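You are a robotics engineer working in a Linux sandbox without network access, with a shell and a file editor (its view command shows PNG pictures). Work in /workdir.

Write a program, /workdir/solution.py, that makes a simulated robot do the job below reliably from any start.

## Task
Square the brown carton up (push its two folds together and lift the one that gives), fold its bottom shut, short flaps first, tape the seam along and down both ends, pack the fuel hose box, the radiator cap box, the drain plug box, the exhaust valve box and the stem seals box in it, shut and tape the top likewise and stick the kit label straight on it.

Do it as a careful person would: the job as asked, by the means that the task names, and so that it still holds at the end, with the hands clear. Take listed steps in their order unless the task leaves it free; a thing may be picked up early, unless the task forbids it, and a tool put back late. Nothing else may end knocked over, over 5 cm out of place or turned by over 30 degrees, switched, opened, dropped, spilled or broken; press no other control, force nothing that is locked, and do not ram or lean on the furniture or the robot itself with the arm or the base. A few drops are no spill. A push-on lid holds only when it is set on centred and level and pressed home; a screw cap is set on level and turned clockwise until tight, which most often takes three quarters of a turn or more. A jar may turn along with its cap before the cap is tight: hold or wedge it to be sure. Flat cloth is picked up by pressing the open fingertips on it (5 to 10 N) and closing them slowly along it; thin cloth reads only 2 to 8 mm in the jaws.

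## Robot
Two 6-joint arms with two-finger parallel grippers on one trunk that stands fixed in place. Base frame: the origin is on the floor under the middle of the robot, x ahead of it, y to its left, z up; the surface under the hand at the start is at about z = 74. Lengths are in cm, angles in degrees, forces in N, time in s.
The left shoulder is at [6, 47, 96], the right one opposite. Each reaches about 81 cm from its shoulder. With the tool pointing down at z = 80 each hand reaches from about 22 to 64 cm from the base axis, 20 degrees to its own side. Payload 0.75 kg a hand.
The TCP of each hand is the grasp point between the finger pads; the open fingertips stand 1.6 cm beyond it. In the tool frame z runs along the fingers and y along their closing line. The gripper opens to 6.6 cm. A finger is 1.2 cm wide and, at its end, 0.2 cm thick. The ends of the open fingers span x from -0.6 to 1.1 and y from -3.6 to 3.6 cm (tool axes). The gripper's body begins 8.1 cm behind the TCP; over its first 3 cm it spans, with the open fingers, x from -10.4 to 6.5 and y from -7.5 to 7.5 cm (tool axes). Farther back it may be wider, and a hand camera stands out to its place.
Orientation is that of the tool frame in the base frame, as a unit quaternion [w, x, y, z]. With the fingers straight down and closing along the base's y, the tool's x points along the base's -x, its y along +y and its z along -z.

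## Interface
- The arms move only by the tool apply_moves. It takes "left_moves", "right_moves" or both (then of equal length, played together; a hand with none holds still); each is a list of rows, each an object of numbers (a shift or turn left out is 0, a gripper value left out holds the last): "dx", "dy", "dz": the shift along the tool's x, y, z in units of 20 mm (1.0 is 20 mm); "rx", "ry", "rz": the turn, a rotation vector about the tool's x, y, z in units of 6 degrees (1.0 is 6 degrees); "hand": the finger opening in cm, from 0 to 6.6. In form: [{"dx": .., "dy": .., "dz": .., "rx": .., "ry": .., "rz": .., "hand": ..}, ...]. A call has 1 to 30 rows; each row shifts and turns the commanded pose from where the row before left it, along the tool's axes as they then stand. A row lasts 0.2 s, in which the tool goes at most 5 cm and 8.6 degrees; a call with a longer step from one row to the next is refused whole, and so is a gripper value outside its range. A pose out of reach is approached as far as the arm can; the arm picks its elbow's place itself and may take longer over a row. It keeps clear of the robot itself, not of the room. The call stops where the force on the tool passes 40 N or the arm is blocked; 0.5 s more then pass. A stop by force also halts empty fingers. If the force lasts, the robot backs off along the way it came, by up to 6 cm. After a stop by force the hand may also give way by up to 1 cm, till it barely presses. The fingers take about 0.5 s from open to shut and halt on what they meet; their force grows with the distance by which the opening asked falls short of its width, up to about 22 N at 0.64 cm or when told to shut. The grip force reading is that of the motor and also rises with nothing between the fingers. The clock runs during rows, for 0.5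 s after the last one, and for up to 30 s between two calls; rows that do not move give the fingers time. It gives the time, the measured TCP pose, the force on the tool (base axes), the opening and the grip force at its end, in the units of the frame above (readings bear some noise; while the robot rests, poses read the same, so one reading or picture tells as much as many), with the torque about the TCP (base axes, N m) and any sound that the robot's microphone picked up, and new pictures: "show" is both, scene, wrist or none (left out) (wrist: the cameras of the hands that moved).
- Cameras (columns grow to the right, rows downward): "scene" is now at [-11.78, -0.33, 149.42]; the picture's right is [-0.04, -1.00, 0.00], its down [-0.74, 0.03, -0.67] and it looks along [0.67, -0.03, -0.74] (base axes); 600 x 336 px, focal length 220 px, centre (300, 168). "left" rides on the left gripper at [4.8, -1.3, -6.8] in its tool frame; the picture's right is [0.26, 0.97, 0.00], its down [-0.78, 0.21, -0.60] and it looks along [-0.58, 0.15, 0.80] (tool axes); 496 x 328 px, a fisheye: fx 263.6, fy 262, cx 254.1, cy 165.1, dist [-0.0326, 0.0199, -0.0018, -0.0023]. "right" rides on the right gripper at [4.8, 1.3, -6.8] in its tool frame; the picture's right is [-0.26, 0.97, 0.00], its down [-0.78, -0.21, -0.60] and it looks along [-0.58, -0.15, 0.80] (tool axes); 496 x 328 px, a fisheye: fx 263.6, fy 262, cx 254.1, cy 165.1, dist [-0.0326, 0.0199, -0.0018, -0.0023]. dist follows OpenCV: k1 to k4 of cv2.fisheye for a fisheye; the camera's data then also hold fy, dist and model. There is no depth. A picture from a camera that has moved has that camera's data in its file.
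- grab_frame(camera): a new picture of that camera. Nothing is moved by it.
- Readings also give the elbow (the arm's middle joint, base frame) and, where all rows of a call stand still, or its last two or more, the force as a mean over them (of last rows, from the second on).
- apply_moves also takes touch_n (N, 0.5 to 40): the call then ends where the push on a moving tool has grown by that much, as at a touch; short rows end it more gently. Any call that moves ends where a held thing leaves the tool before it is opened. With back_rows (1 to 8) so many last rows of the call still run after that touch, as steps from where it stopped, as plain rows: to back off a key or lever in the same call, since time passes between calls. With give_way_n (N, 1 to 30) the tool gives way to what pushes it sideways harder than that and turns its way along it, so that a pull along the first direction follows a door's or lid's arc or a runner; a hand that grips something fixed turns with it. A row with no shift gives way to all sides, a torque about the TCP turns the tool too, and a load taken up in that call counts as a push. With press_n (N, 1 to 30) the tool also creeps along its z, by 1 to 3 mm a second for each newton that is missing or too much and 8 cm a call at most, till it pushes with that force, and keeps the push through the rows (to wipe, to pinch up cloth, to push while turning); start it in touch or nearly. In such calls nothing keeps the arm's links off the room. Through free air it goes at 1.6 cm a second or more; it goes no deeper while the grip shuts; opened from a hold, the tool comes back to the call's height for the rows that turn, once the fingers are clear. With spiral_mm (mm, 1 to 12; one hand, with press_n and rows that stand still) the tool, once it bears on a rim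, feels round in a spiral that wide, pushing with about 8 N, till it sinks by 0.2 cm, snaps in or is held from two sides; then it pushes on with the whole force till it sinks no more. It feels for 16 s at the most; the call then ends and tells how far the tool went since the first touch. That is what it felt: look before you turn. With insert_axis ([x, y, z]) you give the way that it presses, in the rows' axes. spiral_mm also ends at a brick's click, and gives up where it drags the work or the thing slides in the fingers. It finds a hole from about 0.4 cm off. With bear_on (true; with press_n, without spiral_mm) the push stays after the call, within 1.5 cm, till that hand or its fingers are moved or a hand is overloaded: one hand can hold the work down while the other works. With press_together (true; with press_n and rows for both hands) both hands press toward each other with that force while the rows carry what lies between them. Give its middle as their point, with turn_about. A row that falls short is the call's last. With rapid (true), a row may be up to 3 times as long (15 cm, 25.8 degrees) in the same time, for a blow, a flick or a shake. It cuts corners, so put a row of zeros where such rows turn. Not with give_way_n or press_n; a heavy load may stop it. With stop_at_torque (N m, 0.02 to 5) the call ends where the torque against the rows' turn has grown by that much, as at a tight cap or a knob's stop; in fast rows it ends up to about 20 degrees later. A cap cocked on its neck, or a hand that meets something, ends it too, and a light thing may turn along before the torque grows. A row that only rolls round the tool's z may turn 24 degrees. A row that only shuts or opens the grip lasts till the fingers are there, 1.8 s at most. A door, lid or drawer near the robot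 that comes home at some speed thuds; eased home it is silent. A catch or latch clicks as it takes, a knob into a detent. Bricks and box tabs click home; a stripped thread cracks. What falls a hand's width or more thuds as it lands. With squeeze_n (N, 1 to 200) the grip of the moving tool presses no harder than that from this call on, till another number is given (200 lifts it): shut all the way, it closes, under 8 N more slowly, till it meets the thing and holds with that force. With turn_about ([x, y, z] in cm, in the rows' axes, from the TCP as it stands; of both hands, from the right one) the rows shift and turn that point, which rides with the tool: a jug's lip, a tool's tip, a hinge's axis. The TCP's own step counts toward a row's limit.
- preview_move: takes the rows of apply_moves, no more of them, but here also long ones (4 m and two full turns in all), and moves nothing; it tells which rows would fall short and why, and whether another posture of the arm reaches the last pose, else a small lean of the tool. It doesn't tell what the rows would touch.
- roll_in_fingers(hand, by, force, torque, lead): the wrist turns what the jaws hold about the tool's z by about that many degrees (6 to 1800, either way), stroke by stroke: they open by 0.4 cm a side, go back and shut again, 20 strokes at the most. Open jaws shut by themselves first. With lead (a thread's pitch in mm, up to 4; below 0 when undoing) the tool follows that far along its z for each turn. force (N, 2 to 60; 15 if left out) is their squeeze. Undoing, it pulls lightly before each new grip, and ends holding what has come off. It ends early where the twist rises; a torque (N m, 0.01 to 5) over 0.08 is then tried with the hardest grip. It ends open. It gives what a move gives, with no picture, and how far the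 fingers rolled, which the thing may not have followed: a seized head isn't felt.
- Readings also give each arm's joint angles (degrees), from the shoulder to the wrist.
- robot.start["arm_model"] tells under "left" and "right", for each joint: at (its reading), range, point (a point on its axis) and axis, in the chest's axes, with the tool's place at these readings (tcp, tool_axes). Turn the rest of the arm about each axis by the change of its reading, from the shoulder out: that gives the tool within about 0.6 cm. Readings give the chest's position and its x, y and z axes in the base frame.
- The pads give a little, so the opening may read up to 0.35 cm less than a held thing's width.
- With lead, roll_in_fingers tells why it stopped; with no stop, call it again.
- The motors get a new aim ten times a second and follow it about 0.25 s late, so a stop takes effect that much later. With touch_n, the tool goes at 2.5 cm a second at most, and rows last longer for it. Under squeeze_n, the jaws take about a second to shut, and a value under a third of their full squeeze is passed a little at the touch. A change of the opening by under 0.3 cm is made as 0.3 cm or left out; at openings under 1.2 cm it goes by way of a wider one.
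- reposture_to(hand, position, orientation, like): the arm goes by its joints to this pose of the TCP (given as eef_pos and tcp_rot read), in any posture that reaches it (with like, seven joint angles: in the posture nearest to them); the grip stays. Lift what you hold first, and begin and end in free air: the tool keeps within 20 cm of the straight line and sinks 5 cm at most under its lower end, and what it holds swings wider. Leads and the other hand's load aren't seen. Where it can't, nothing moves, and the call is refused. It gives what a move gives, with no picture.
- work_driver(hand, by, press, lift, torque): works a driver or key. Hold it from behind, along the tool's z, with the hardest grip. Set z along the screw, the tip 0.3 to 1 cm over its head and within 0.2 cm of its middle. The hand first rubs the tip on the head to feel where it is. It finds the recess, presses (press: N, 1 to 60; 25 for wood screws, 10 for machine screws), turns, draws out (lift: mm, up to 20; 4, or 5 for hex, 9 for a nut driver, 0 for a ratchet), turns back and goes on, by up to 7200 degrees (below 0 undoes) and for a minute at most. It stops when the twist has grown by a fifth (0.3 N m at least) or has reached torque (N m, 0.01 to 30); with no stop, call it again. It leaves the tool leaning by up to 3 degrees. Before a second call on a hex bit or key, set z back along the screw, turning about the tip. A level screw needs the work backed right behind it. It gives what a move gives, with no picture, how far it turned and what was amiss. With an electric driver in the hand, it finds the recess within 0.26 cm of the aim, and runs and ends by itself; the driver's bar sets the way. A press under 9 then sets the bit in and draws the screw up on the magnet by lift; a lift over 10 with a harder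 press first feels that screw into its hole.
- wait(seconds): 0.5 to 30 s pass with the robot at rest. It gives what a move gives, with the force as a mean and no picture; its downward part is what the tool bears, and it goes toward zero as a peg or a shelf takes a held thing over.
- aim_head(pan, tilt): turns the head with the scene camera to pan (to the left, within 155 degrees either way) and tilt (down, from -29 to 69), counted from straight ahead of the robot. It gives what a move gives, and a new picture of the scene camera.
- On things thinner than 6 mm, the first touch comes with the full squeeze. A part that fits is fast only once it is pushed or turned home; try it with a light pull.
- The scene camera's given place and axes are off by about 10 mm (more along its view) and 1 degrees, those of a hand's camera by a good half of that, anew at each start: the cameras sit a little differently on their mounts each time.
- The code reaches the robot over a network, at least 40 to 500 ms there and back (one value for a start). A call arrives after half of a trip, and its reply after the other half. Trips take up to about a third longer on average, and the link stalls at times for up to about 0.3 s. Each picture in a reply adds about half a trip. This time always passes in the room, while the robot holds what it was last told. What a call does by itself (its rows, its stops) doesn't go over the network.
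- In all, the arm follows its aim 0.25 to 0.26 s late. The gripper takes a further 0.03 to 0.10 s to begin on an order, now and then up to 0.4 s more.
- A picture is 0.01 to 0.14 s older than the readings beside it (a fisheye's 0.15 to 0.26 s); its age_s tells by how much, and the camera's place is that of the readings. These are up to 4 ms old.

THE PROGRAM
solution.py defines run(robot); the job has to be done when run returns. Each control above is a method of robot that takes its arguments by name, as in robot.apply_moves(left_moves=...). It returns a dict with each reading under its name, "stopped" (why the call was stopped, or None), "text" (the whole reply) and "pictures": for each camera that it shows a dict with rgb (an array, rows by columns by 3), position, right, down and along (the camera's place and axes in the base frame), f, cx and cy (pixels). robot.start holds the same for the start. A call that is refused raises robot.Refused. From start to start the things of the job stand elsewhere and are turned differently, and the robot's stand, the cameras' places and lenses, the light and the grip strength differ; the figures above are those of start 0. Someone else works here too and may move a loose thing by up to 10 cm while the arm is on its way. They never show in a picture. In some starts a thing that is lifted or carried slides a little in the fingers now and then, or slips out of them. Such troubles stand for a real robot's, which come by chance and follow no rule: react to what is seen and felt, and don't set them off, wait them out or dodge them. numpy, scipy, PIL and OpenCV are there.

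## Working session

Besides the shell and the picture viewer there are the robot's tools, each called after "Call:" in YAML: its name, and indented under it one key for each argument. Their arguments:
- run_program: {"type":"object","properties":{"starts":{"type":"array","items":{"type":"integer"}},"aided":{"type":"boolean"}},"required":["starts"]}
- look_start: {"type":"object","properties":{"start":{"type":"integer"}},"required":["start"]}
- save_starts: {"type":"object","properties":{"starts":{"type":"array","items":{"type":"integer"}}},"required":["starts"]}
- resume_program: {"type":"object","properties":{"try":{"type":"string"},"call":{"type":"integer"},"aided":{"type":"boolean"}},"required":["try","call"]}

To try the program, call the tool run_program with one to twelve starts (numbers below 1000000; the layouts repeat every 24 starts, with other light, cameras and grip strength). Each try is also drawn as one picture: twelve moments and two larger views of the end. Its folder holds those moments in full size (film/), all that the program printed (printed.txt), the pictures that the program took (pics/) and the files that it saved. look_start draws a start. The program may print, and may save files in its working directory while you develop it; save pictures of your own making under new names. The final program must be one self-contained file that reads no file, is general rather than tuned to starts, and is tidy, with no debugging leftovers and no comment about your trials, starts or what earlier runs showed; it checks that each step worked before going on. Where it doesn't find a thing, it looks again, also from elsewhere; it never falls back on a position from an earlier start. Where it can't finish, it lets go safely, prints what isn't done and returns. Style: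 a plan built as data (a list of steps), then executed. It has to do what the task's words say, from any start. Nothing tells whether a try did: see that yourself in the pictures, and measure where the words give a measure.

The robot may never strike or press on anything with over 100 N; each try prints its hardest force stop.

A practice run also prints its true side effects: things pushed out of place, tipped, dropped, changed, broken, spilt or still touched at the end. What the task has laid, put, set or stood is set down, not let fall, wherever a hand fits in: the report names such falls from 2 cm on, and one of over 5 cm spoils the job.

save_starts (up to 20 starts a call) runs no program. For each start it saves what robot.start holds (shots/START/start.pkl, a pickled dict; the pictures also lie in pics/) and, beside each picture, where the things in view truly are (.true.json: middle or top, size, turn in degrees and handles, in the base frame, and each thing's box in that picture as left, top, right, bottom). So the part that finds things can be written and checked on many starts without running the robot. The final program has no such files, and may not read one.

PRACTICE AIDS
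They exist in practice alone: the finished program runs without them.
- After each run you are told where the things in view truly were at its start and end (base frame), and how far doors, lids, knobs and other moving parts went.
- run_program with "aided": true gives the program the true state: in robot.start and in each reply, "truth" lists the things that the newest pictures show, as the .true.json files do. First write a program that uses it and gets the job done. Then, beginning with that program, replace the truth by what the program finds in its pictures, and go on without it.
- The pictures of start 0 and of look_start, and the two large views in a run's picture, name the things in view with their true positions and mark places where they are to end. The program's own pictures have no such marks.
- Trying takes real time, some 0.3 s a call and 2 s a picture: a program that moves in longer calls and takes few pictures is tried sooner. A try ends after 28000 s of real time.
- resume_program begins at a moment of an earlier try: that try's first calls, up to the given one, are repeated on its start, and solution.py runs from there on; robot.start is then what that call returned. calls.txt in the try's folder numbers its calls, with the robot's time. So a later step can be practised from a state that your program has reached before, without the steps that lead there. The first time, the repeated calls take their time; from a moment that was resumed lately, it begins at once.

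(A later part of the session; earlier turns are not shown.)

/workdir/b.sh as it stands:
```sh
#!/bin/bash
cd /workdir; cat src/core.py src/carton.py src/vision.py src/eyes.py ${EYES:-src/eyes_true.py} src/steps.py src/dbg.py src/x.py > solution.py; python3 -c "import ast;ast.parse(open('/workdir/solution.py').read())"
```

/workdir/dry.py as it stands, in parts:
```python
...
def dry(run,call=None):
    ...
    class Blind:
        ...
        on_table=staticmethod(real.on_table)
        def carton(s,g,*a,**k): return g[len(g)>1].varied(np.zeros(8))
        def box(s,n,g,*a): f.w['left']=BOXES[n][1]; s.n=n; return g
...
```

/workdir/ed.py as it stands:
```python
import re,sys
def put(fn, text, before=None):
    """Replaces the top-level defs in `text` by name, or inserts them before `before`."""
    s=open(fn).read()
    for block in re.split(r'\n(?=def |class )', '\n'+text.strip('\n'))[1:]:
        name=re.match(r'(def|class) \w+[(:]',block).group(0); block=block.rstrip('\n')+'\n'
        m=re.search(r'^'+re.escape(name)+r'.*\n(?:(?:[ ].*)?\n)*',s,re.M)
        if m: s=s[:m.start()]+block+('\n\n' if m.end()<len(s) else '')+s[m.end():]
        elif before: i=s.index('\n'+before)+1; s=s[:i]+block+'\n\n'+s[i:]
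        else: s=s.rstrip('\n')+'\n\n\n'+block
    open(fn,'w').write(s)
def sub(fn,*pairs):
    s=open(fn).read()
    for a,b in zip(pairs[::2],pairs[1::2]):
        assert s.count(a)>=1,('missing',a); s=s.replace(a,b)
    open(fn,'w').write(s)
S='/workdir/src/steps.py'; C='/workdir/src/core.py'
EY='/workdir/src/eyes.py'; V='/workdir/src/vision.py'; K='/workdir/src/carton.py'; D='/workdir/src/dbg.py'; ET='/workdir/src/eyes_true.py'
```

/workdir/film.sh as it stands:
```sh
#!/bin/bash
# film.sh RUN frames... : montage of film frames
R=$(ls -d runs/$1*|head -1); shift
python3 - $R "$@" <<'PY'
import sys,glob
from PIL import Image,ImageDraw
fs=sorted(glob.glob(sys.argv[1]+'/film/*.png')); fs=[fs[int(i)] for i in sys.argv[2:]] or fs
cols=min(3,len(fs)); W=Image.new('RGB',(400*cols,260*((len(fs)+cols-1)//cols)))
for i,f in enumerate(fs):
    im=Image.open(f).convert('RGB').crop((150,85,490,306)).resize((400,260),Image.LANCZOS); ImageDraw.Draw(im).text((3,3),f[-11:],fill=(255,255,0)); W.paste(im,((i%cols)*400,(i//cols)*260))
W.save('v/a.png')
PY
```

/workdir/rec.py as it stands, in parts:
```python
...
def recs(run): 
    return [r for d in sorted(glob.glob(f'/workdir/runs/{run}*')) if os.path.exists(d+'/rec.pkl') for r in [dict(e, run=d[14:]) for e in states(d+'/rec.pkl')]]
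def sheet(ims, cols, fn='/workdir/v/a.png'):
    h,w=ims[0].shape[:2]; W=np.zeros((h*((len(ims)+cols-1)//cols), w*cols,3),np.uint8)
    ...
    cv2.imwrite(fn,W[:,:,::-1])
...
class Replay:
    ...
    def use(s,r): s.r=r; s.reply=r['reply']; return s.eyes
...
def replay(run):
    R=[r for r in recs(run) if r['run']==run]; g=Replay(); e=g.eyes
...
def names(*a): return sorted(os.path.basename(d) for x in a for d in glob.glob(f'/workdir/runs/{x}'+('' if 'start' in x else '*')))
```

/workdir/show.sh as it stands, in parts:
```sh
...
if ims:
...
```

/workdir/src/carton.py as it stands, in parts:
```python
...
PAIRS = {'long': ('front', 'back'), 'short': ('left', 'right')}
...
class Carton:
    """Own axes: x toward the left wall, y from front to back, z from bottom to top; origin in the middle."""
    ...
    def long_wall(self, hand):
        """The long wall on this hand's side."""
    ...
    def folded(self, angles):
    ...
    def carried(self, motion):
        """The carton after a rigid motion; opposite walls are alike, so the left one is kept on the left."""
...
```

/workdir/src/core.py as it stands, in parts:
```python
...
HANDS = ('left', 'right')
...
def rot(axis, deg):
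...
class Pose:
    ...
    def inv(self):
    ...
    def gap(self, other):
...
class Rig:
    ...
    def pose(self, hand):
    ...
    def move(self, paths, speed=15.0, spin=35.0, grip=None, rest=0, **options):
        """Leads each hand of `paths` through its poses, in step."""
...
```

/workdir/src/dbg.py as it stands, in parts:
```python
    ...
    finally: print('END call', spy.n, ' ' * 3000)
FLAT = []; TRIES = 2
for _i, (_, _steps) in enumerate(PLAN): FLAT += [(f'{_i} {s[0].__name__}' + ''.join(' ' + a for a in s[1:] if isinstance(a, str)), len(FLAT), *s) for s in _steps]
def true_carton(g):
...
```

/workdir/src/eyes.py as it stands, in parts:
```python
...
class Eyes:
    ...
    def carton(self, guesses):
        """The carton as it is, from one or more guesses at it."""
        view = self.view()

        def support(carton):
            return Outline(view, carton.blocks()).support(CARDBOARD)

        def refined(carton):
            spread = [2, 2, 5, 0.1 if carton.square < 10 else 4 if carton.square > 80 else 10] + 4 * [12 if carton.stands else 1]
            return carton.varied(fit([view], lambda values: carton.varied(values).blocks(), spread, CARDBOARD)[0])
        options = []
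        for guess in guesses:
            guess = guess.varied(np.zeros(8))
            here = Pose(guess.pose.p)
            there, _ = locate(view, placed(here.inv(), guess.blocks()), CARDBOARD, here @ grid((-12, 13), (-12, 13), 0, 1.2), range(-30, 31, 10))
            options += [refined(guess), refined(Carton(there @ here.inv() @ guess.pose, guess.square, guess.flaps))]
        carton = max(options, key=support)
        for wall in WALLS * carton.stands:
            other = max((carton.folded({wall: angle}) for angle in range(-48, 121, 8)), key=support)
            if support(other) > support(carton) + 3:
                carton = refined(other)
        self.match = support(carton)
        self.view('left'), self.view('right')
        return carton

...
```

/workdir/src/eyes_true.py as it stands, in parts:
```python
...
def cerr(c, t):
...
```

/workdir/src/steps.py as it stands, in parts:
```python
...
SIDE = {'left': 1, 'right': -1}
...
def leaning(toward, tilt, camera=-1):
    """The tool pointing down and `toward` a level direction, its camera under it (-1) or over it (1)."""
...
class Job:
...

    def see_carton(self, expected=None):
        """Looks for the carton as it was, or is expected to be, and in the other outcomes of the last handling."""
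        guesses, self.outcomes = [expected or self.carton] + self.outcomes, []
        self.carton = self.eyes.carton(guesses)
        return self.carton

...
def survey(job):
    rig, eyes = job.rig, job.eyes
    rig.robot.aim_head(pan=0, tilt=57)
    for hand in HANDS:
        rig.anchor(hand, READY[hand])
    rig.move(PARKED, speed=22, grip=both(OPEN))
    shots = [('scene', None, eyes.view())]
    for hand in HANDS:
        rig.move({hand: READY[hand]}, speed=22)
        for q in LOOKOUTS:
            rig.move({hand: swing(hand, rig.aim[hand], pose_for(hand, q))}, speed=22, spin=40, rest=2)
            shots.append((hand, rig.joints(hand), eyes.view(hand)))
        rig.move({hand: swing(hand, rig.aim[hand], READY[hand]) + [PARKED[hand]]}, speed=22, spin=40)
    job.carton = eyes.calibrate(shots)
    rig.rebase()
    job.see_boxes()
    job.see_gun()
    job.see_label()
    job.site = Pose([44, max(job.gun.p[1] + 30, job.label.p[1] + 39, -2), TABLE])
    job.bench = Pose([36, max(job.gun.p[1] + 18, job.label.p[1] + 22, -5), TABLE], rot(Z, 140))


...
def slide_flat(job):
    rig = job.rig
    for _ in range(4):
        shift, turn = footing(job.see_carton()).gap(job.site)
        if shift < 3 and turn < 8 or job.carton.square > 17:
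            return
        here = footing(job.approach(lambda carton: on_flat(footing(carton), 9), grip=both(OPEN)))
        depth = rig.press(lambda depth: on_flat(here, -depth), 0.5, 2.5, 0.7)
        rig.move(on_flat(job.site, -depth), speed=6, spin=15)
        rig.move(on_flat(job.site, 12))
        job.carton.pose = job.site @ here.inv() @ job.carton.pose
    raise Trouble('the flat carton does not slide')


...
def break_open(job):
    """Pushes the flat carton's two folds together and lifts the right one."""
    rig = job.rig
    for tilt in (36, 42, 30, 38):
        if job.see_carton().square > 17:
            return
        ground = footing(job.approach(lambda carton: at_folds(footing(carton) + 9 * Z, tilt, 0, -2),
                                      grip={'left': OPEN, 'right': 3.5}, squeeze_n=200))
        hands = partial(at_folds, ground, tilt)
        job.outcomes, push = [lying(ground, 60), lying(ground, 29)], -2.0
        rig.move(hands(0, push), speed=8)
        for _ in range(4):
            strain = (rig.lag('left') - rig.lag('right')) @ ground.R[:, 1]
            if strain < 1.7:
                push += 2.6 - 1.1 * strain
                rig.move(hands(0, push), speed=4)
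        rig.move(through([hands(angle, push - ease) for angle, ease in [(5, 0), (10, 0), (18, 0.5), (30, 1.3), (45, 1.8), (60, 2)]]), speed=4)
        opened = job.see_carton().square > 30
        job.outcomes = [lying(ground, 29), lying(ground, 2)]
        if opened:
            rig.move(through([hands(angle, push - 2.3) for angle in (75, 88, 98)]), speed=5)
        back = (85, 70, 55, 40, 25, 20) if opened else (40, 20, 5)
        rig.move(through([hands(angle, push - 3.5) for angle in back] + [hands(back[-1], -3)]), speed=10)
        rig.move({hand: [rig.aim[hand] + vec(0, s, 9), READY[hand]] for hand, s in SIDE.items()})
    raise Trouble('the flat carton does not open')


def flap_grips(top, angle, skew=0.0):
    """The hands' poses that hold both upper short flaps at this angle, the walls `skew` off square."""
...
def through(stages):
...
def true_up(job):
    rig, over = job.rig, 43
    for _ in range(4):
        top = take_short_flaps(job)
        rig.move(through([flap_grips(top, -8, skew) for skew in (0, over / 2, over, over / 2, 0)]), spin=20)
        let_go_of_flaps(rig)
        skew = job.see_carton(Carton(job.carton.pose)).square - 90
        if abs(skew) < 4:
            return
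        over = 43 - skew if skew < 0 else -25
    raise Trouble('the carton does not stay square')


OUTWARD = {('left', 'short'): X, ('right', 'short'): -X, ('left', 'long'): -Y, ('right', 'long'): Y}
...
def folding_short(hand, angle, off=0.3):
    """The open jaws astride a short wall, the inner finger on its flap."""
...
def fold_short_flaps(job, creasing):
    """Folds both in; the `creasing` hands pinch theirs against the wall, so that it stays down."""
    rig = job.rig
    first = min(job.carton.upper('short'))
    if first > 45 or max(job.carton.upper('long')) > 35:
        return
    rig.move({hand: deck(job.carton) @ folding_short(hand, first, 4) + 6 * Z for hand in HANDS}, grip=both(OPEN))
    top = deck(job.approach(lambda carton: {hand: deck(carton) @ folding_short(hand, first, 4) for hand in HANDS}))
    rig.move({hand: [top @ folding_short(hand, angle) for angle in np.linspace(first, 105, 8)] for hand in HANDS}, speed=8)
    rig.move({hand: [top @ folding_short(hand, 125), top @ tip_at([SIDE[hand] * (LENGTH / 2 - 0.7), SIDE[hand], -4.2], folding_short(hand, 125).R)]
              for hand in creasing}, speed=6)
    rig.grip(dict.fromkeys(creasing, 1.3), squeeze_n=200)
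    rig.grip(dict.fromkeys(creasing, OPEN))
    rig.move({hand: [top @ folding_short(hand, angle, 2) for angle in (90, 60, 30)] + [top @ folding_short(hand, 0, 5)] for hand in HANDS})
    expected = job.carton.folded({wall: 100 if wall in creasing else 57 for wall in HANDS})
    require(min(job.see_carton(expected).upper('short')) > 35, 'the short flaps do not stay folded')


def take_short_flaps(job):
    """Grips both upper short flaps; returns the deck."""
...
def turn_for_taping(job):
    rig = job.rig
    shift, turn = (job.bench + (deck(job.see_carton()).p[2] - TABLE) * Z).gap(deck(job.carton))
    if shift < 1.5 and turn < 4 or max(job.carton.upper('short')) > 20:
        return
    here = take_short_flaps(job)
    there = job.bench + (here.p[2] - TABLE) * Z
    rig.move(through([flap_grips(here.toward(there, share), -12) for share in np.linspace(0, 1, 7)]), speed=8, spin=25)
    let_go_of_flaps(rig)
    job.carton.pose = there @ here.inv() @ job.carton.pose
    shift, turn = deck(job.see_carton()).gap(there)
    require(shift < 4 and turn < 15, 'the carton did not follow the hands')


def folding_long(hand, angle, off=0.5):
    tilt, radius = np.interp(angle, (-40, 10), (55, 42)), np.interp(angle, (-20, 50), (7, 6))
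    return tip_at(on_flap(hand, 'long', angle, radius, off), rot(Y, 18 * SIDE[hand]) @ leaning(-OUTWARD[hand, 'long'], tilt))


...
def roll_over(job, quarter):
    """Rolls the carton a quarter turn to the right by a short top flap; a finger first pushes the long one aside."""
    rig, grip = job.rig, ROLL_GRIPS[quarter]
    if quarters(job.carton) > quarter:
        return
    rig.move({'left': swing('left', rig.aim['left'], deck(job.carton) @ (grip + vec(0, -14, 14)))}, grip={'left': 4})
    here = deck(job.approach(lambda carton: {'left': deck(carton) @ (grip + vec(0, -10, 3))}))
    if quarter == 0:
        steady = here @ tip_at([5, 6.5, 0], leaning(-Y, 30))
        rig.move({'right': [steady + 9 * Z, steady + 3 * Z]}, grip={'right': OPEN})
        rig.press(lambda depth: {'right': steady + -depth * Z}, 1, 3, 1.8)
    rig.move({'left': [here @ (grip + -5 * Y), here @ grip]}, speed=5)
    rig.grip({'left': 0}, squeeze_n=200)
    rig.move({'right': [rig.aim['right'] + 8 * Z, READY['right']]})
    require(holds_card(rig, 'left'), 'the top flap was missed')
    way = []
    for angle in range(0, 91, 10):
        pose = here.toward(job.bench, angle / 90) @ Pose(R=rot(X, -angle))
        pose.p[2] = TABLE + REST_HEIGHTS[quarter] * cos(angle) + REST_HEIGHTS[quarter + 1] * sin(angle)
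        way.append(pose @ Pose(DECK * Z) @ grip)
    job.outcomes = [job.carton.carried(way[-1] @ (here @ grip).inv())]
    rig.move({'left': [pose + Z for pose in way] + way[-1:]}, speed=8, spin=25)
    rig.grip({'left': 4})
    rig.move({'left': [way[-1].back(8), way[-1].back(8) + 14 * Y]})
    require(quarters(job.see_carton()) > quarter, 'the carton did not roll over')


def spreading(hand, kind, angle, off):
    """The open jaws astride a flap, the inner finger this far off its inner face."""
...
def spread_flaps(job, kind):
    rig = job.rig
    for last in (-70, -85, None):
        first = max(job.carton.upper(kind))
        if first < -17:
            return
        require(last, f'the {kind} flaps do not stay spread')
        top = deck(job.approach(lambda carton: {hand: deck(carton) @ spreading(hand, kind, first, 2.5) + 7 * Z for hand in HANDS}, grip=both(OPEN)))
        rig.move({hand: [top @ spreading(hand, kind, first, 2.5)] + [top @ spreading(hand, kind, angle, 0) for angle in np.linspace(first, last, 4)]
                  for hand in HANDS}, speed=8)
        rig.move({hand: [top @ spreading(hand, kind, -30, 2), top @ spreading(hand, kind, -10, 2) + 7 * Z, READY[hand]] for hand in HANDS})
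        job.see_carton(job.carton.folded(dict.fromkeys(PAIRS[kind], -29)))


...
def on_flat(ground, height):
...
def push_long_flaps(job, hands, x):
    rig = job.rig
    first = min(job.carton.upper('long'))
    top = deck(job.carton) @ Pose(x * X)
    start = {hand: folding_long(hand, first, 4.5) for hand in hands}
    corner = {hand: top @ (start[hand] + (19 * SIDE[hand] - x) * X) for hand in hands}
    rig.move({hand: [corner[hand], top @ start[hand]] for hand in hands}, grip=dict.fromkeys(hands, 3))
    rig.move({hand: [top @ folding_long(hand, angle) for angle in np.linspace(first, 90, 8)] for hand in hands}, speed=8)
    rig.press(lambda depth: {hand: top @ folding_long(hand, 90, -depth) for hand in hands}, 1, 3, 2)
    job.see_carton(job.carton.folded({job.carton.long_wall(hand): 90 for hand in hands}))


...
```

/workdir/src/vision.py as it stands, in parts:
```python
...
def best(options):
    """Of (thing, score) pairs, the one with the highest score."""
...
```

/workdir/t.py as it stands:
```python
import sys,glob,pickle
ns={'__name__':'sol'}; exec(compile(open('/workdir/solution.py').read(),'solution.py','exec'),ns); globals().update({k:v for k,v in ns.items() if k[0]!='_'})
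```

Call:
resume_program:
  try: "100_start1"
  call: 341
  aided: true

```text
start 1: the program ran to its end; ended at 881 s after 115 calls; force stops 0; side effects: none; picture: runs/101_start1/film.png
truly, at the start (base frame, cm): fuel hose box middle [43.6, 32.1, 76.0], turned -37.0 degrees; brown carton inside top [41.0, -3.5, 82.8], turned -104.0 degrees; radiator cap box middle [38.1, 45.1, 76.0], turned 112.0 degrees; drain plug box middle [34.7, 22.9, 75.3], turned 1.0 degrees; exhaust valve box middle [52.3, 15.8, 75.4], turned 106.0 degrees; stem seals box middle [31.3, 31.8, 75.1], turned 11.0 degrees; kit label middle [55.9, -44.1, 81.5], turned -66.0 degrees; brown carton back wall middle [41.4, -21.1, 75.2], turned to 178.0 degrees (shut 90.0, open 0.0); brown carton back bottom flap middle [32.2, -18.8, 75.2], turned to 0.0 degrees (shut 90.0, open 0.0); brown carton front bottom flap middle [36.3, -2.3, 74.2], turned to 0.0 degrees (shut 90.0, open 0.0); brown carton back top flap middle [50.5, -23.3, 75.2], turned to 0.0 degrees (shut 90.0, open 0.0); brown carton left wall middle [46.2, -1.1, 74.9], turned to 2.0 degrees (shut 90.0, open 0.0); brown carton left bottom flap middle [37.5, 1.0, 74.9], turned to 0.0 degrees (shut 90.0, open 0.0); brown carton front top flap middle [54.5, -6.8, 74.2], turned to 0.0 degrees (shut 90.0, open 0.0); brown carton left top flap middle [54.9, -3.3, 74.9], turned to 0.0 degrees (shut 90.0, open 0.0); red tape gun middle [37.1, -47.2, 76.9], turned 70.0 degrees
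truly, at the end (base frame, cm): brown carton middle [39.0, 2.2, 79.2], turned -39.0 degrees; fuel hose box middle [31.6, -4.6, 76.6], turned 51.0 degrees; brown carton inside top [33.5, -4.6, 74.8], turned -39.0 degrees; radiator cap box middle [26.6, -1.0, 79.3], turned -127.0 degrees; drain plug box middle [26.8, -1.1, 76.0], turned 53.0 degrees; exhaust valve box middle [35.5, -7.3, 76.0], turned 52.0 degrees; stem seals box middle [31.9, -4.8, 79.7], turned 52.0 degrees; kit label middle [55.9, -44.1, 81.5], turned -66.0 degrees; brown carton back top flap middle [27.3, -13.3, 88.1], turned to -27.4 degrees (shut 90.0, open 0.0); red tape gun middle [37.0, -47.5, 76.9], turned 71.0 degrees; brown carton right top flap middle [39.8, -9.8, 84.2], turned to 86.0 degrees (shut 90.0, open 0.0); brown carton back wall middle [28.5, -11.7, 79.2], turned to 92.0 degrees (shut 90.0, open 0.0); brown carton front top flap middle [40.2, 3.7, 88.2], turned to -26.4 degrees (shut 90.0, open 0.0); brown carton right wall middle [43.2, -12.4, 79.2], turned to 88.0 degrees (shut 90.0, open 0.0); brown carton left top flap middle [27.1, 0.7, 86.4], turned to 55.5 degrees (shut 90.0, open 0.0); brown carton right bottom flap middle [39.8, -9.8, 74.6], turned to 89.9 degrees (shut 90.0, open 0.0)
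truly, parts that move: brown carton back wall turns from 90 (shut) to 0 (open) degrees: 178 at the start, 92 to 178 on the way, 92 at the end; brown carton back bottom flap turns from 90 (shut) to 0 (open) degrees: 0 at the start, 0 to 90.3 on the way, 90.2 at the end; brown carton front bottom flap turns from 90 (shut) to 0 (open) degrees: 0 at the start, 0 to 90.4 on the way, 90.2 at the end; brown carton back top flap turns from 90 (shut) to 0 (open) degrees: 0 at the start, -58.9 to 35.9 on the way, -27.4 at the end; brown carton left wall turns from 90 (shut) to 0 (open) degrees: 2 at the start, 2 to 88 on the way, 88 at the end; brown carton left bottom flap turns from 90 (shut) to 0 (open) degrees: 0 at the start, 0 to 97.7 on the way, 90 at the end; brown carton front top flap turns from 90 (shut) to 0 (open) degrees: 0 at the start, -56.5 to 3.6 on the way, -26.4 at the end; brown carton left top flap turns from 90 (shut) to 0 (open) degrees: 0 at the start, -62.3 to 95.6 on the way, 55.5 at the end
```

```bash
cd /workdir && L=90 ./show.sh 0; ./film.sh 101 6 7 8 9 10 11
```

```text
== runs/101_start1
 T: p [34.9 -5.3 79.2] yaw 143 tilt 0 sq 88 B[r91 b90] T[r-29 b-27]
@361 t704 6 pack exhaust valve box
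 T: p [34.9 -5.3 79.2] yaw 143 tilt 0 sq 88 B[r90 b90] T[r-29 b-27]
@390 t761 7 pack fuel hose box
 T: p [34.9 -5.3 79.2] yaw 143 tilt 0 sq 88 B[r90] T[r-29 b-27 l-29] EYE [-0.6 0.4 0.5 0.6 1. 0. 2.5 3.1 147.8] 147.33
@410 t798 8 pack radiator cap box
 T: p [34.3 -5. 79.2] yaw 142 tilt 0 sq 88 B[r90] T[f-26 r-29 b-27]
@430 t836 9 pack stem seals box
 T: p [34.3 -5. 79.2] yaw 142 tilt 0 sq 88 B[r90] T[f-26 r-29 b-27 l-29] EYE [-0.5 0.4 0.5 0.4 1. 3.2 2.7 2.4 148.8] 146.39
@433 t836 10 turn_for_taping
 T: p [34.2 -5. 79.2] yaw 142 tilt 0 sq 88 B[r90 l90] T[f-26 r-29 b-27 l-29] EYE [-0.6 0.4 0.5 0.5 1. 3.5 1.1 2.7 148.2] 147.75
 fold_short_flaps:1149 l e [0.3 -0.4 0.8] F [0 1 5] w6.6 r e [-0.1 0.4 0.8] F [4 5 3] w6.6
 fold_short_flaps:1150 r e [0. 0.5 0.8] F [3 3 6] w6.6
 T: p [33.7 -4.8 79.2] yaw 141 tilt 0 sq 88 B[r90] T[f-26 r86 b-27 l54]
@446 t857 10 fold_short_flaps
 fold_long_top_flaps:1483 l e [0.2 -0.3 1.2] F [-4 5 16] w6.4
TROUBLE fold_long_top_flaps:1485 push_long_flaps:1472 the right hand cannot reach [21. -16. 90.] [64.2 -9.9 154.1 176. 17.4 -154.3]
 T: p [33.7 -4.8 79.2] yaw 141 tilt 0 sq 88 B[r90] T[f-26 r86 b-27 l56]
@456 t878 withdrawn
GAVE UP
```

View /workdir/v/a.png

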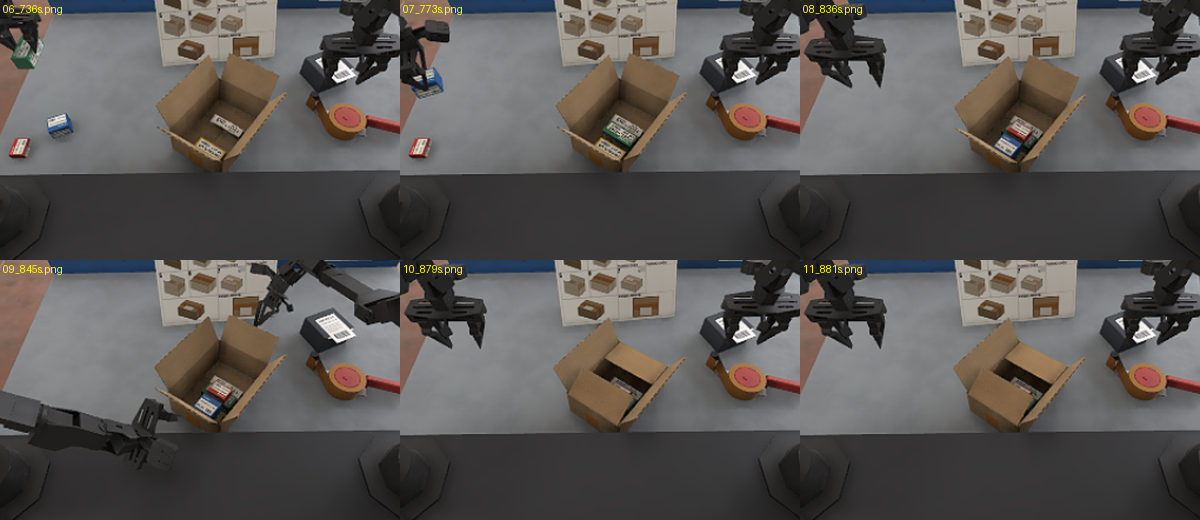

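```bash
cd /workdir && python3 - <<'E'
from ed import *
sub(EY,"""        options = []
        for guess in guesses:
""","""        options = []
        for rank, guess in enumerate(guesses):
""","""            options += [refined(guess), refined(Carton(there @ here.inv() @ guess.pose, guess.square, guess.flaps))]
        carton = max(options, key=support)
""","""            for carton in map(refined, (guess, Carton(there @ here.inv() @ guess.pose, guess.square, guess.flaps))):
                options.append((carton, support(carton) - 3 * (rank > 0)))
        carton = best(options)[0]
""","""            other = max((carton.folded({wall: angle}) for angle in range(-48, 121, 8)), key=support)
""","""            angles = [angle for angle in range(-48, 121, 8) if any(abs(angle - guess.flaps[wall, carton.end]) < 42 for guess in guesses)]
            other = max((carton.folded({wall: angle}) for angle in angles), key=support)
""",'from one or more guesses at it."""','from guesses at it, the likeliest first."""')
sub(S,'''    def see_carton(self, expected=None):
        """Looks for the carton as it was, or is expected to be, and in the other outcomes of the last handling."""
        guesses, self.outcomes = [expected or self.carton] + self.outcomes, []
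''','''    def see_carton(self):
        """Looks for the carton in the foreseen outcomes of its last handling, and as it was before."""
        guesses, self.outcomes = self.outcomes + [self.carton], []
''',
"""        rig.move(on_flat(job.site, -depth), speed=6, spin=15)
        rig.move(on_flat(job.site, 12))
        job.carton.pose = job.site @ here.inv() @ job.carton.pose
""","""        job.outcomes = [job.carton.carried(job.site @ here.inv())]
        rig.move(on_flat(job.site, -depth), speed=6, spin=15)
        rig.move(on_flat(job.site, 12))
""",
"""        top = take_short_flaps(job)
        rig.move(through([flap_grips(top, -8""","""        top = take_short_flaps(job)
        job.outcomes = [Carton(job.carton.pose)]
        rig.move(through([flap_grips(top, -8""","job.see_carton(Carton(job.carton.pose)).square","job.see_carton().square",
"""    expected = job.carton.folded({wall: 100 if wall in creasing else 57 for wall in HANDS})
""","","job.see_carton(expected)","job.see_carton()",
"""    rig.move({hand: [top @ folding_short(hand, angle) for angle in np.linspace(first, 105""","""    job.outcomes = [job.carton.folded({wall: 100 if wall in creasing else 57 for wall in HANDS})]
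    rig.move({hand: [top @ folding_short(hand, angle) for angle in np.linspace(first, 105""",
"""    job.carton.pose = there @ here.inv() @ job.carton.pose
""","","""    rig.move(through([flap_grips(here.toward""","""    job.outcomes = [job.carton.carried(there @ here.inv())]
    rig.move(through([flap_grips(here.toward""",
"job.see_carton(job.carton.folded(dict.fromkeys(PAIRS[kind], -29)))","job.see_carton()",
"""        rig.move({hand: [top @ spreading(hand, kind, first, 2.5)]""","""        job.outcomes = [job.carton.folded(dict.fromkeys(PAIRS[kind], -29))]
        rig.move({hand: [top @ spreading(hand, kind, first, 2.5)]""",
"job.see_carton(job.carton.folded({job.carton.long_wall(hand): 90 for hand in hands}))","job.see_carton()",
"""    rig.move({hand: [top @ folding_long(hand, angle) for""","""    job.outcomes = [job.carton.folded({job.carton.long_wall(hand): 90 for hand in hands})]
    rig.move({hand: [top @ folding_long(hand, angle) for""",
"np.interp(angle, (-40, 10), (55, 42))","np.interp(angle, (-30, 10), (46, 42))","rot(Y, 18 * SIDE[hand]) @ leaning(-OUTWARD[hand, 'long'], tilt)","rot(Y, roll * SIDE[hand]) @ leaning(-OUTWARD[hand, 'long'], tilt)",
"    tilt, radius = np.interp(angle, (-30, 10), (46, 42)), np.interp(angle, (-20, 50), (7, 6))\n","    tilt, roll, radius = (np.interp(angle, (-30, 10, 50), stages) for stages in ((46, 42, 42), (32, 24, 18), (7, 6.6, 6)))\n",
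"TABLE], rot(Z, 140))","TABLE], rot(Z, 142))",
"job.outcomes = [job.carton.carried(way[-1] @ (here @ grip).inv())]","job.outcomes = [job.carton.carried(way[-1] @ (here @ grip).inv())]\n    job.outcomes[0].flaps['back', 'top'] = 18")
E
cat > tc.py <<'E'
from rec import *
import time
for run in names(*sys.argv[1:]):
    g,R=replay(run); prev=None; t0=time.time(); n=0; lo=999
    for r in R:
        if r['kind']=='carton':
            G=list(r['args'][0]); t=true_carton(r['truth'])
            if prev and not any(x.flaps==prev.flaps and x.pose.gap(prev.pose)[0]<.01 for x in G): G.append(prev)
            e=g.use(r); c=e.carton(G); prev=r['res']; n+=1; lo=min(lo,e.match)
            if t:
                d=cerr(c,t)
                if (abs(d)>[1,1,1,3,5,15,15,15,15]).any(): print(run,r['n'],r['who'],d,round(e.match))
    print(run,n,'looks %.1f s each'%((time.time()-t0)/max(n,1)),'lowest',round(lo))
E
./b.sh; H=142 ./dry.py 094_start5;H=136 ./dry.py 094_start5; ./dry.py 101_start1 446; python3 tc.py 094_start4 100 101
```

```text
DRY FAIL 094_start5 1 slide_flat the flat carton does not slide ["slide_flat:1039 raise Trouble('the flat carton does not slide')"]
DRY FAIL 094_start5 1 slide_flat the flat carton does not slide ["slide_flat:1039 raise Trouble('the flat carton does not slide')"]
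10 fold_long_top_flaps 1 left push_long_flaps:1477 [22.0, 3.0, 136.0, 74.0, 55.0, -174.0]
dry ok 101_start1 232
094_start4 192 push_long_flaps [ 0.7 -0.2  0.   0.9  1.4  1.8  0.  18.6  0. ] 110
094_start4 200 hold_seam [ 0.5 -0.2  0.1  0.7  0.6  0.7  0.  18.2  0. ] 37
094_start4 25 looks 1.5 s each lowest 37
100_start1 277 roll_over [ -0.3   0.3  -0.    0.7   0.4   0.    0.  -17.7   0. ] 62
100_start1 282 roll_over [ -0.3   0.3  -0.    0.7   0.4  -1.2   0.  -17.7   0. ] 71
100_start1 369 withdraw [ -0.5   0.4   0.5   0.7   0.9   2.2   3.    2.9 125.2] 153
100_start1 11 looks 1.1 s each lowest 62
101_start1 400 pack [ -0.6   0.4   0.5   0.6   1.    0.    2.5   3.1 147.8] 147
101_start1 433 turn_for_taping [ -0.5   0.4   0.5   0.4   1.    3.2   2.7   2.4 148.8] 146
101_start1 438 fold_short_flaps [ -0.6   0.4   0.5   0.5   1.    3.5   1.1   2.7 148.2] 148
101_start1 8 looks 1.2 s each lowest 121
```

```bash
cd /workdir && python3 - <<'E'
from ed import *
sub(S,"rot(Y, roll * SIDE[hand]) @ leaning(-OUTWARD[hand, 'long'], tilt)","rot(Y, 18 if hand == 'left' else -roll) @ leaning(-OUTWARD[hand, 'long'], tilt)")
sub('dry.py','g[len(g)>1]','g[0]')
E
./b.sh; H=142 ./dry.py 094_start5;H=136 ./dry.py 094_start5; ./dry.py 101_start1 446;  sed -i "s/TRIES = 2/TRIES = 1/" solution.py
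```

```text
dry ok 094_start5 843
11 lay_label 4 right lay_label:1421 [86.0, 50.0, 66.0, 125.0, -101.0, 40.0]
dry ok 094_start5 840
dry ok 101_start1 231
```

Call:
resume_program:
  try: "101_start1"
  call: 446
  aided: true

```text
start 1: the program ran to its end; ended at 1043 s after 87 calls; force stops 1, the hardest at 49 N; side effects: none; picture: runs/102_start1/film.png
truly, at the start (base frame, cm): fuel hose box middle [43.6, 32.1, 76.0], turned -37.0 degrees; brown carton inside top [41.0, -3.5, 82.8], turned -104.0 degrees; radiator cap box middle [38.1, 45.1, 76.0], turned 112.0 degrees; drain plug box middle [34.7, 22.9, 75.3], turned 1.0 degrees; exhaust valve box middle [52.3, 15.8, 75.4], turned 106.0 degrees; stem seals box middle [31.3, 31.8, 75.1], turned 11.0 degrees; kit label middle [55.9, -44.1, 81.5], turned -66.0 degrees; brown carton back wall middle [41.4, -21.1, 75.2], turned to 178.0 degrees (shut 90.0, open 0.0); brown carton back bottom flap middle [32.2, -18.8, 75.2], turned to 0.0 degrees (shut 90.0, open 0.0); brown carton front bottom flap middle [36.3, -2.3, 74.2], turned to 0.0 degrees (shut 90.0, open 0.0); brown carton back top flap middle [50.5, -23.3, 75.2], turned to 0.0 degrees (shut 90.0, open 0.0); brown carton left wall middle [46.2, -1.1, 74.9], turned to 2.0 degrees (shut 90.0, open 0.0); brown carton left bottom flap middle [37.5, 1.0, 74.9], turned to 0.0 degrees (shut 90.0, open 0.0); brown carton front top flap middle [54.5, -6.8, 74.2], turned to 0.0 degrees (shut 90.0, open 0.0); brown carton left top flap middle [54.9, -3.3, 74.9], turned to 0.0 degrees (shut 90.0, open 0.0); red tape gun middle [37.1, -47.2, 76.9], turned 70.0 degrees
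truly, at the end (base frame, cm): brown carton middle [39.5, 1.6, 79.2], turned -38.0 degrees; kit label middle [55.9, -44.1, 81.5], turned -66.0 degrees; brown carton back top flap middle [31.7, -8.8, 84.3], turned to 90.2 degrees (shut 90.0, open 0.0); brown carton right top flap middle [40.4, -10.2, 83.9], turned to 90.0 degrees (shut 90.0, open 0.0); brown carton back wall middle [29.0, -12.2, 79.2], turned to 91.1 degrees (shut 90.0, open 0.0); brown carton right wall middle [43.9, -12.9, 79.2], turned to 88.9 degrees (shut 90.0, open 0.0); red tape gun middle [42.0, -52.2, 76.9], turned 80.0 degrees; brown carton front top flap middle [36.9, -1.8, 84.3], turned to 90.3 degrees (shut 90.0, open 0.0); brown carton left top flap middle [28.2, -0.4, 83.9], turned to 90.0 degrees (shut 90.0, open 0.0); label feeder middle [58.3, -43.0, 77.7], turned -66.0 degrees; brown carton left wall middle [24.7, 2.2, 79.2], turned to 88.9 degrees (shut 90.0, open 0.0)
truly, parts that move: brown carton back wall turns from 90 (shut) to 0 (open) degrees: 178 at the start, 91.1 to 178 on the way, 91.1 at the end; brown carton back bottom flap turns from 90 (shut) to 0 (open) degrees: 0 at the start, 0 to 90.3 on the way, 90 at the end; brown carton front bottom flap turns from 90 (shut) to 0 (open) degrees: 0 at the start, 0 to 90.3 on the way, 90.2 at the end; brown carton back top flap turns from 90 (shut) to 0 (open) degrees: 0 at the start, -27.4 to 90.3 on the way, 90.2 at the end; brown carton left wall turns from 90 (shut) to 0 (open) degrees: 2 at the start, 2 to 88.9 on the way, 88.9 at the end; brown carton left bottom flap turns from 90 (shut) to 0 (open) degrees: 0 at the start, 0 to 90.1 on the way, 89.9 at the end; brown carton front top flap turns from 90 (shut) to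 0 (open) degrees: 0 at the start, -26.5 to 90.3 on the way, 90.3 at the end; brown carton left top flap turns from 90 (shut) to 0 (open) degrees: 0 at the start, -29.2 to 95.5 on the way, 90 at the end
```

```bash
cd /workdir && L=90 ./show.sh 0; ./film.sh 102 6 7 8 9 10 11
```

```text
== runs/102_start1
 fold_long_top_flaps:1489 l e [0.2 -0.3 1.3] F [-4 7 17] w6.3
 push_long_flaps:1480 r e [0.4 0.6 1.7] F [0 0 14] w2.9
 push_long_flaps:1480 r e [0.5 0.8 2.2] F [0 1 16] w2.9
 T: p [33.9 -4.7 79.2] yaw 142 tilt 0 sq 89 B[f90 r90 l90] T[f-26 r90 b90 l95] EYE [-0.6 0.3 0.4 0.7 -0.5 2.7 -0.4 20.2 -2.8] 73.11
 push_long_flaps:1479 l e [0.5 0.2 0.9] F [2 3 6] w3.0
 push_long_flaps:1480 l e [0.2 -0.4 1.9] F [-1 5 17] w3.0
 T: p [33.9 -4.8 79.2] yaw 142 tilt 0 sq 89 B[] T[f90 b90 l90] EYE [-0.6 0.2 0.5 0.6 0.6 2.9 0. 18.7 0. ] 68.43
@461 t890 10 fold_long_top_flaps
 hold_seam:1500 l e [0.1 -0.3 1.4] F [-2 10 16] w6.5
 hold_seam:1500 l e [0.2 -0.6 2.5] F [-6 12 24] w6.6
 T: p [33.9 -4.8 79.2] yaw 142 tilt 0 sq 89 B[] T[f90 r90 b90 l90]
@469 t907 10 hold_seam
@476 t933 10 take_gun
 gun at [-17.7 -2.4 5.3] eye [0.3 0.2 -0.5] hold [3.3 18.4 -0.3] -38 0.66
 gun at [-15.6 0.2 -3.5] eye [0.5 0.4 -0.3] hold [3.4 18.4 -0.3] -39 0.66
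 tape_seam:1264 l e [-0. -0.8 2.5] F [-7 12 22] w6.5
 tape_seam:1265 r e [0.4 -0.9 -0.1] F [5 -3 -2] w2.3 heard: rip
 tape_seam:1265 r e [0.8 -1.2 -0.3] F [13 -2 -6] w2.3 heard: snap, rip
 tape_seam:1265 r e [1.1 -1.5 -0.2] F [14 -3 -5] w2.4
 tape_seam:1265 r e [1.3 -1.7 -0.1] F [15 -4 -5] w2.4
 tape_seam:1266 r e [1.3 -1.4 0.1] F [6 -5 -8] w2.4 heard: snap, rip, rip
 tape_seam:1268 l e [0.5 -1. 2.6] F [5 -8 8] w6.5
 gun at [-10.9 -0.3 3.3] eye [0.6 0.9 -0.3] hold [3.4 18.6 -0.5] -40 0.62
 tape_seam:1270 r e [-0. -0.1 0.2] F [3 2 1] w2.2 heard: rip
 tape_seam:1270 r e [0.2 0.2 1.7] F [3 1 12] w2.2 heard: rip
 tape_seam:1270 r e [0.2 0.2 2. ] F [4 0 12] w2.2
 tape_seam:1271 r e [0.3 -0.1 1.9] F [4 4 6] w2.3 heard: rip, rip
 tape_seam:1275 l e [-0.1 -0.3 1.4] F [-4 3 12] w2.9
 tape_seam:1275 l e [0.2 -0.8 2.6] F [1 1 19] w2.9
 tape_seam:1276 r e [0. -0.1 -0.2] F [4 -14 -4] w2.3 heard: rip, rip, rip
 gun at [19.7 -2.5 1.2] eye [-0.7 -0. 0.1] hold [3.1 18.6 -0.4] -41 0.54
 tape_seam:1278 l e [0.3 -0.8 2.6] F [5 -3 11] w2.9
 tape_seam:1280 r e [-0.9 0.1 -0.2] F [-7 16 -5] w2.3 heard: rip
 tape_seam:1280 r e [-1.3 0.2 -0.2] F [-8 15 -6] w2.3
 tape_seam:1281 r e [-1.1 0.1 -0. ] F [-6 6 -2] w2.3 heard: rip
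 tape_seam:1282 r e [-0. -0.3 -0. ] F [0 10 1] w2.2 heard: snap
 gun at [-12.7 10.1 8.8] eye [0.4 0.9 -0.4] hold [3.3 18.7 -0.5] -41 0.67
 tape_seam:1285 l e [0.1 -0.8 2.6] F [-4 4 16] w2.9
@516 t1010 10 tape_seam
 !! stop at call 518 row 11 (right hand): the held thing left the tool; the commanded
 !! stop at call 522 row 9 (right hand): the force on the tool passed its limit at 49
TROUBLE lay_gun_down:1293 lower:304 press:296 a move was stopped: stopped in row 9 (right hand): the force on the tool passed its limit at 49 N (the reading
 T: p [34.3 -5.3 79.2] yaw 142 tilt 0 sq 89 B[] T[f90 r90 b90 l90]
@533 t1041 withdrawn
GAVE UP
```

View /workdir/v/a.png

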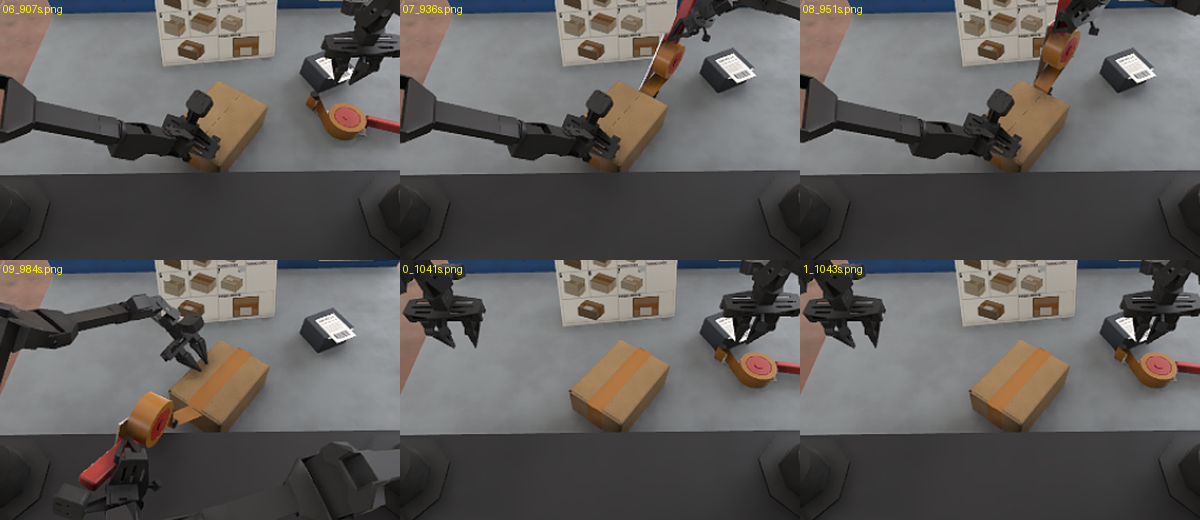

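```bash
cd /workdir && python3 - <<'E'
from rec import *
ims=[]
for r in recs('081_start6'):
    if 'label' in r['kind']:
        print(r['kind'],r['n'],list(r['pics']),{k:v for k,v in r['truth'].get('kit label',{}).items() if k in('centre','yaw','tilt')})
        if r['kind'] in('held_label','near_label'):
          for c,p in r['pics'].items(): ims.append(p['rgb'] if c!='scene' else cv2.resize(p['rgb'][50:214,230:478],None,fx=2,fy=2))
sheet(ims[-6:],3)
E
sed -n '/take the label\|take_label/,$p' runs/081_start6/printed.txt | cut -c1-140 | sed 's/  */ /g' | head -24
```

```text
label 17 ['scene'] {'centre': [58.5, -50.5, 81.5], 'yaw': -90.0, 'tilt': 0}Traceback (most recent call last):
  File "<stdin>", line 8, in <module>
  File "/workdir/rec.py", line 6, in sheet
    h,w=ims[0].shape[:2]; W=np.zeros((h*((len(ims)+cols-1)//cols), w*cols,3),np.uint8)
        ~~~^^^
IndexError: list index out of range
```

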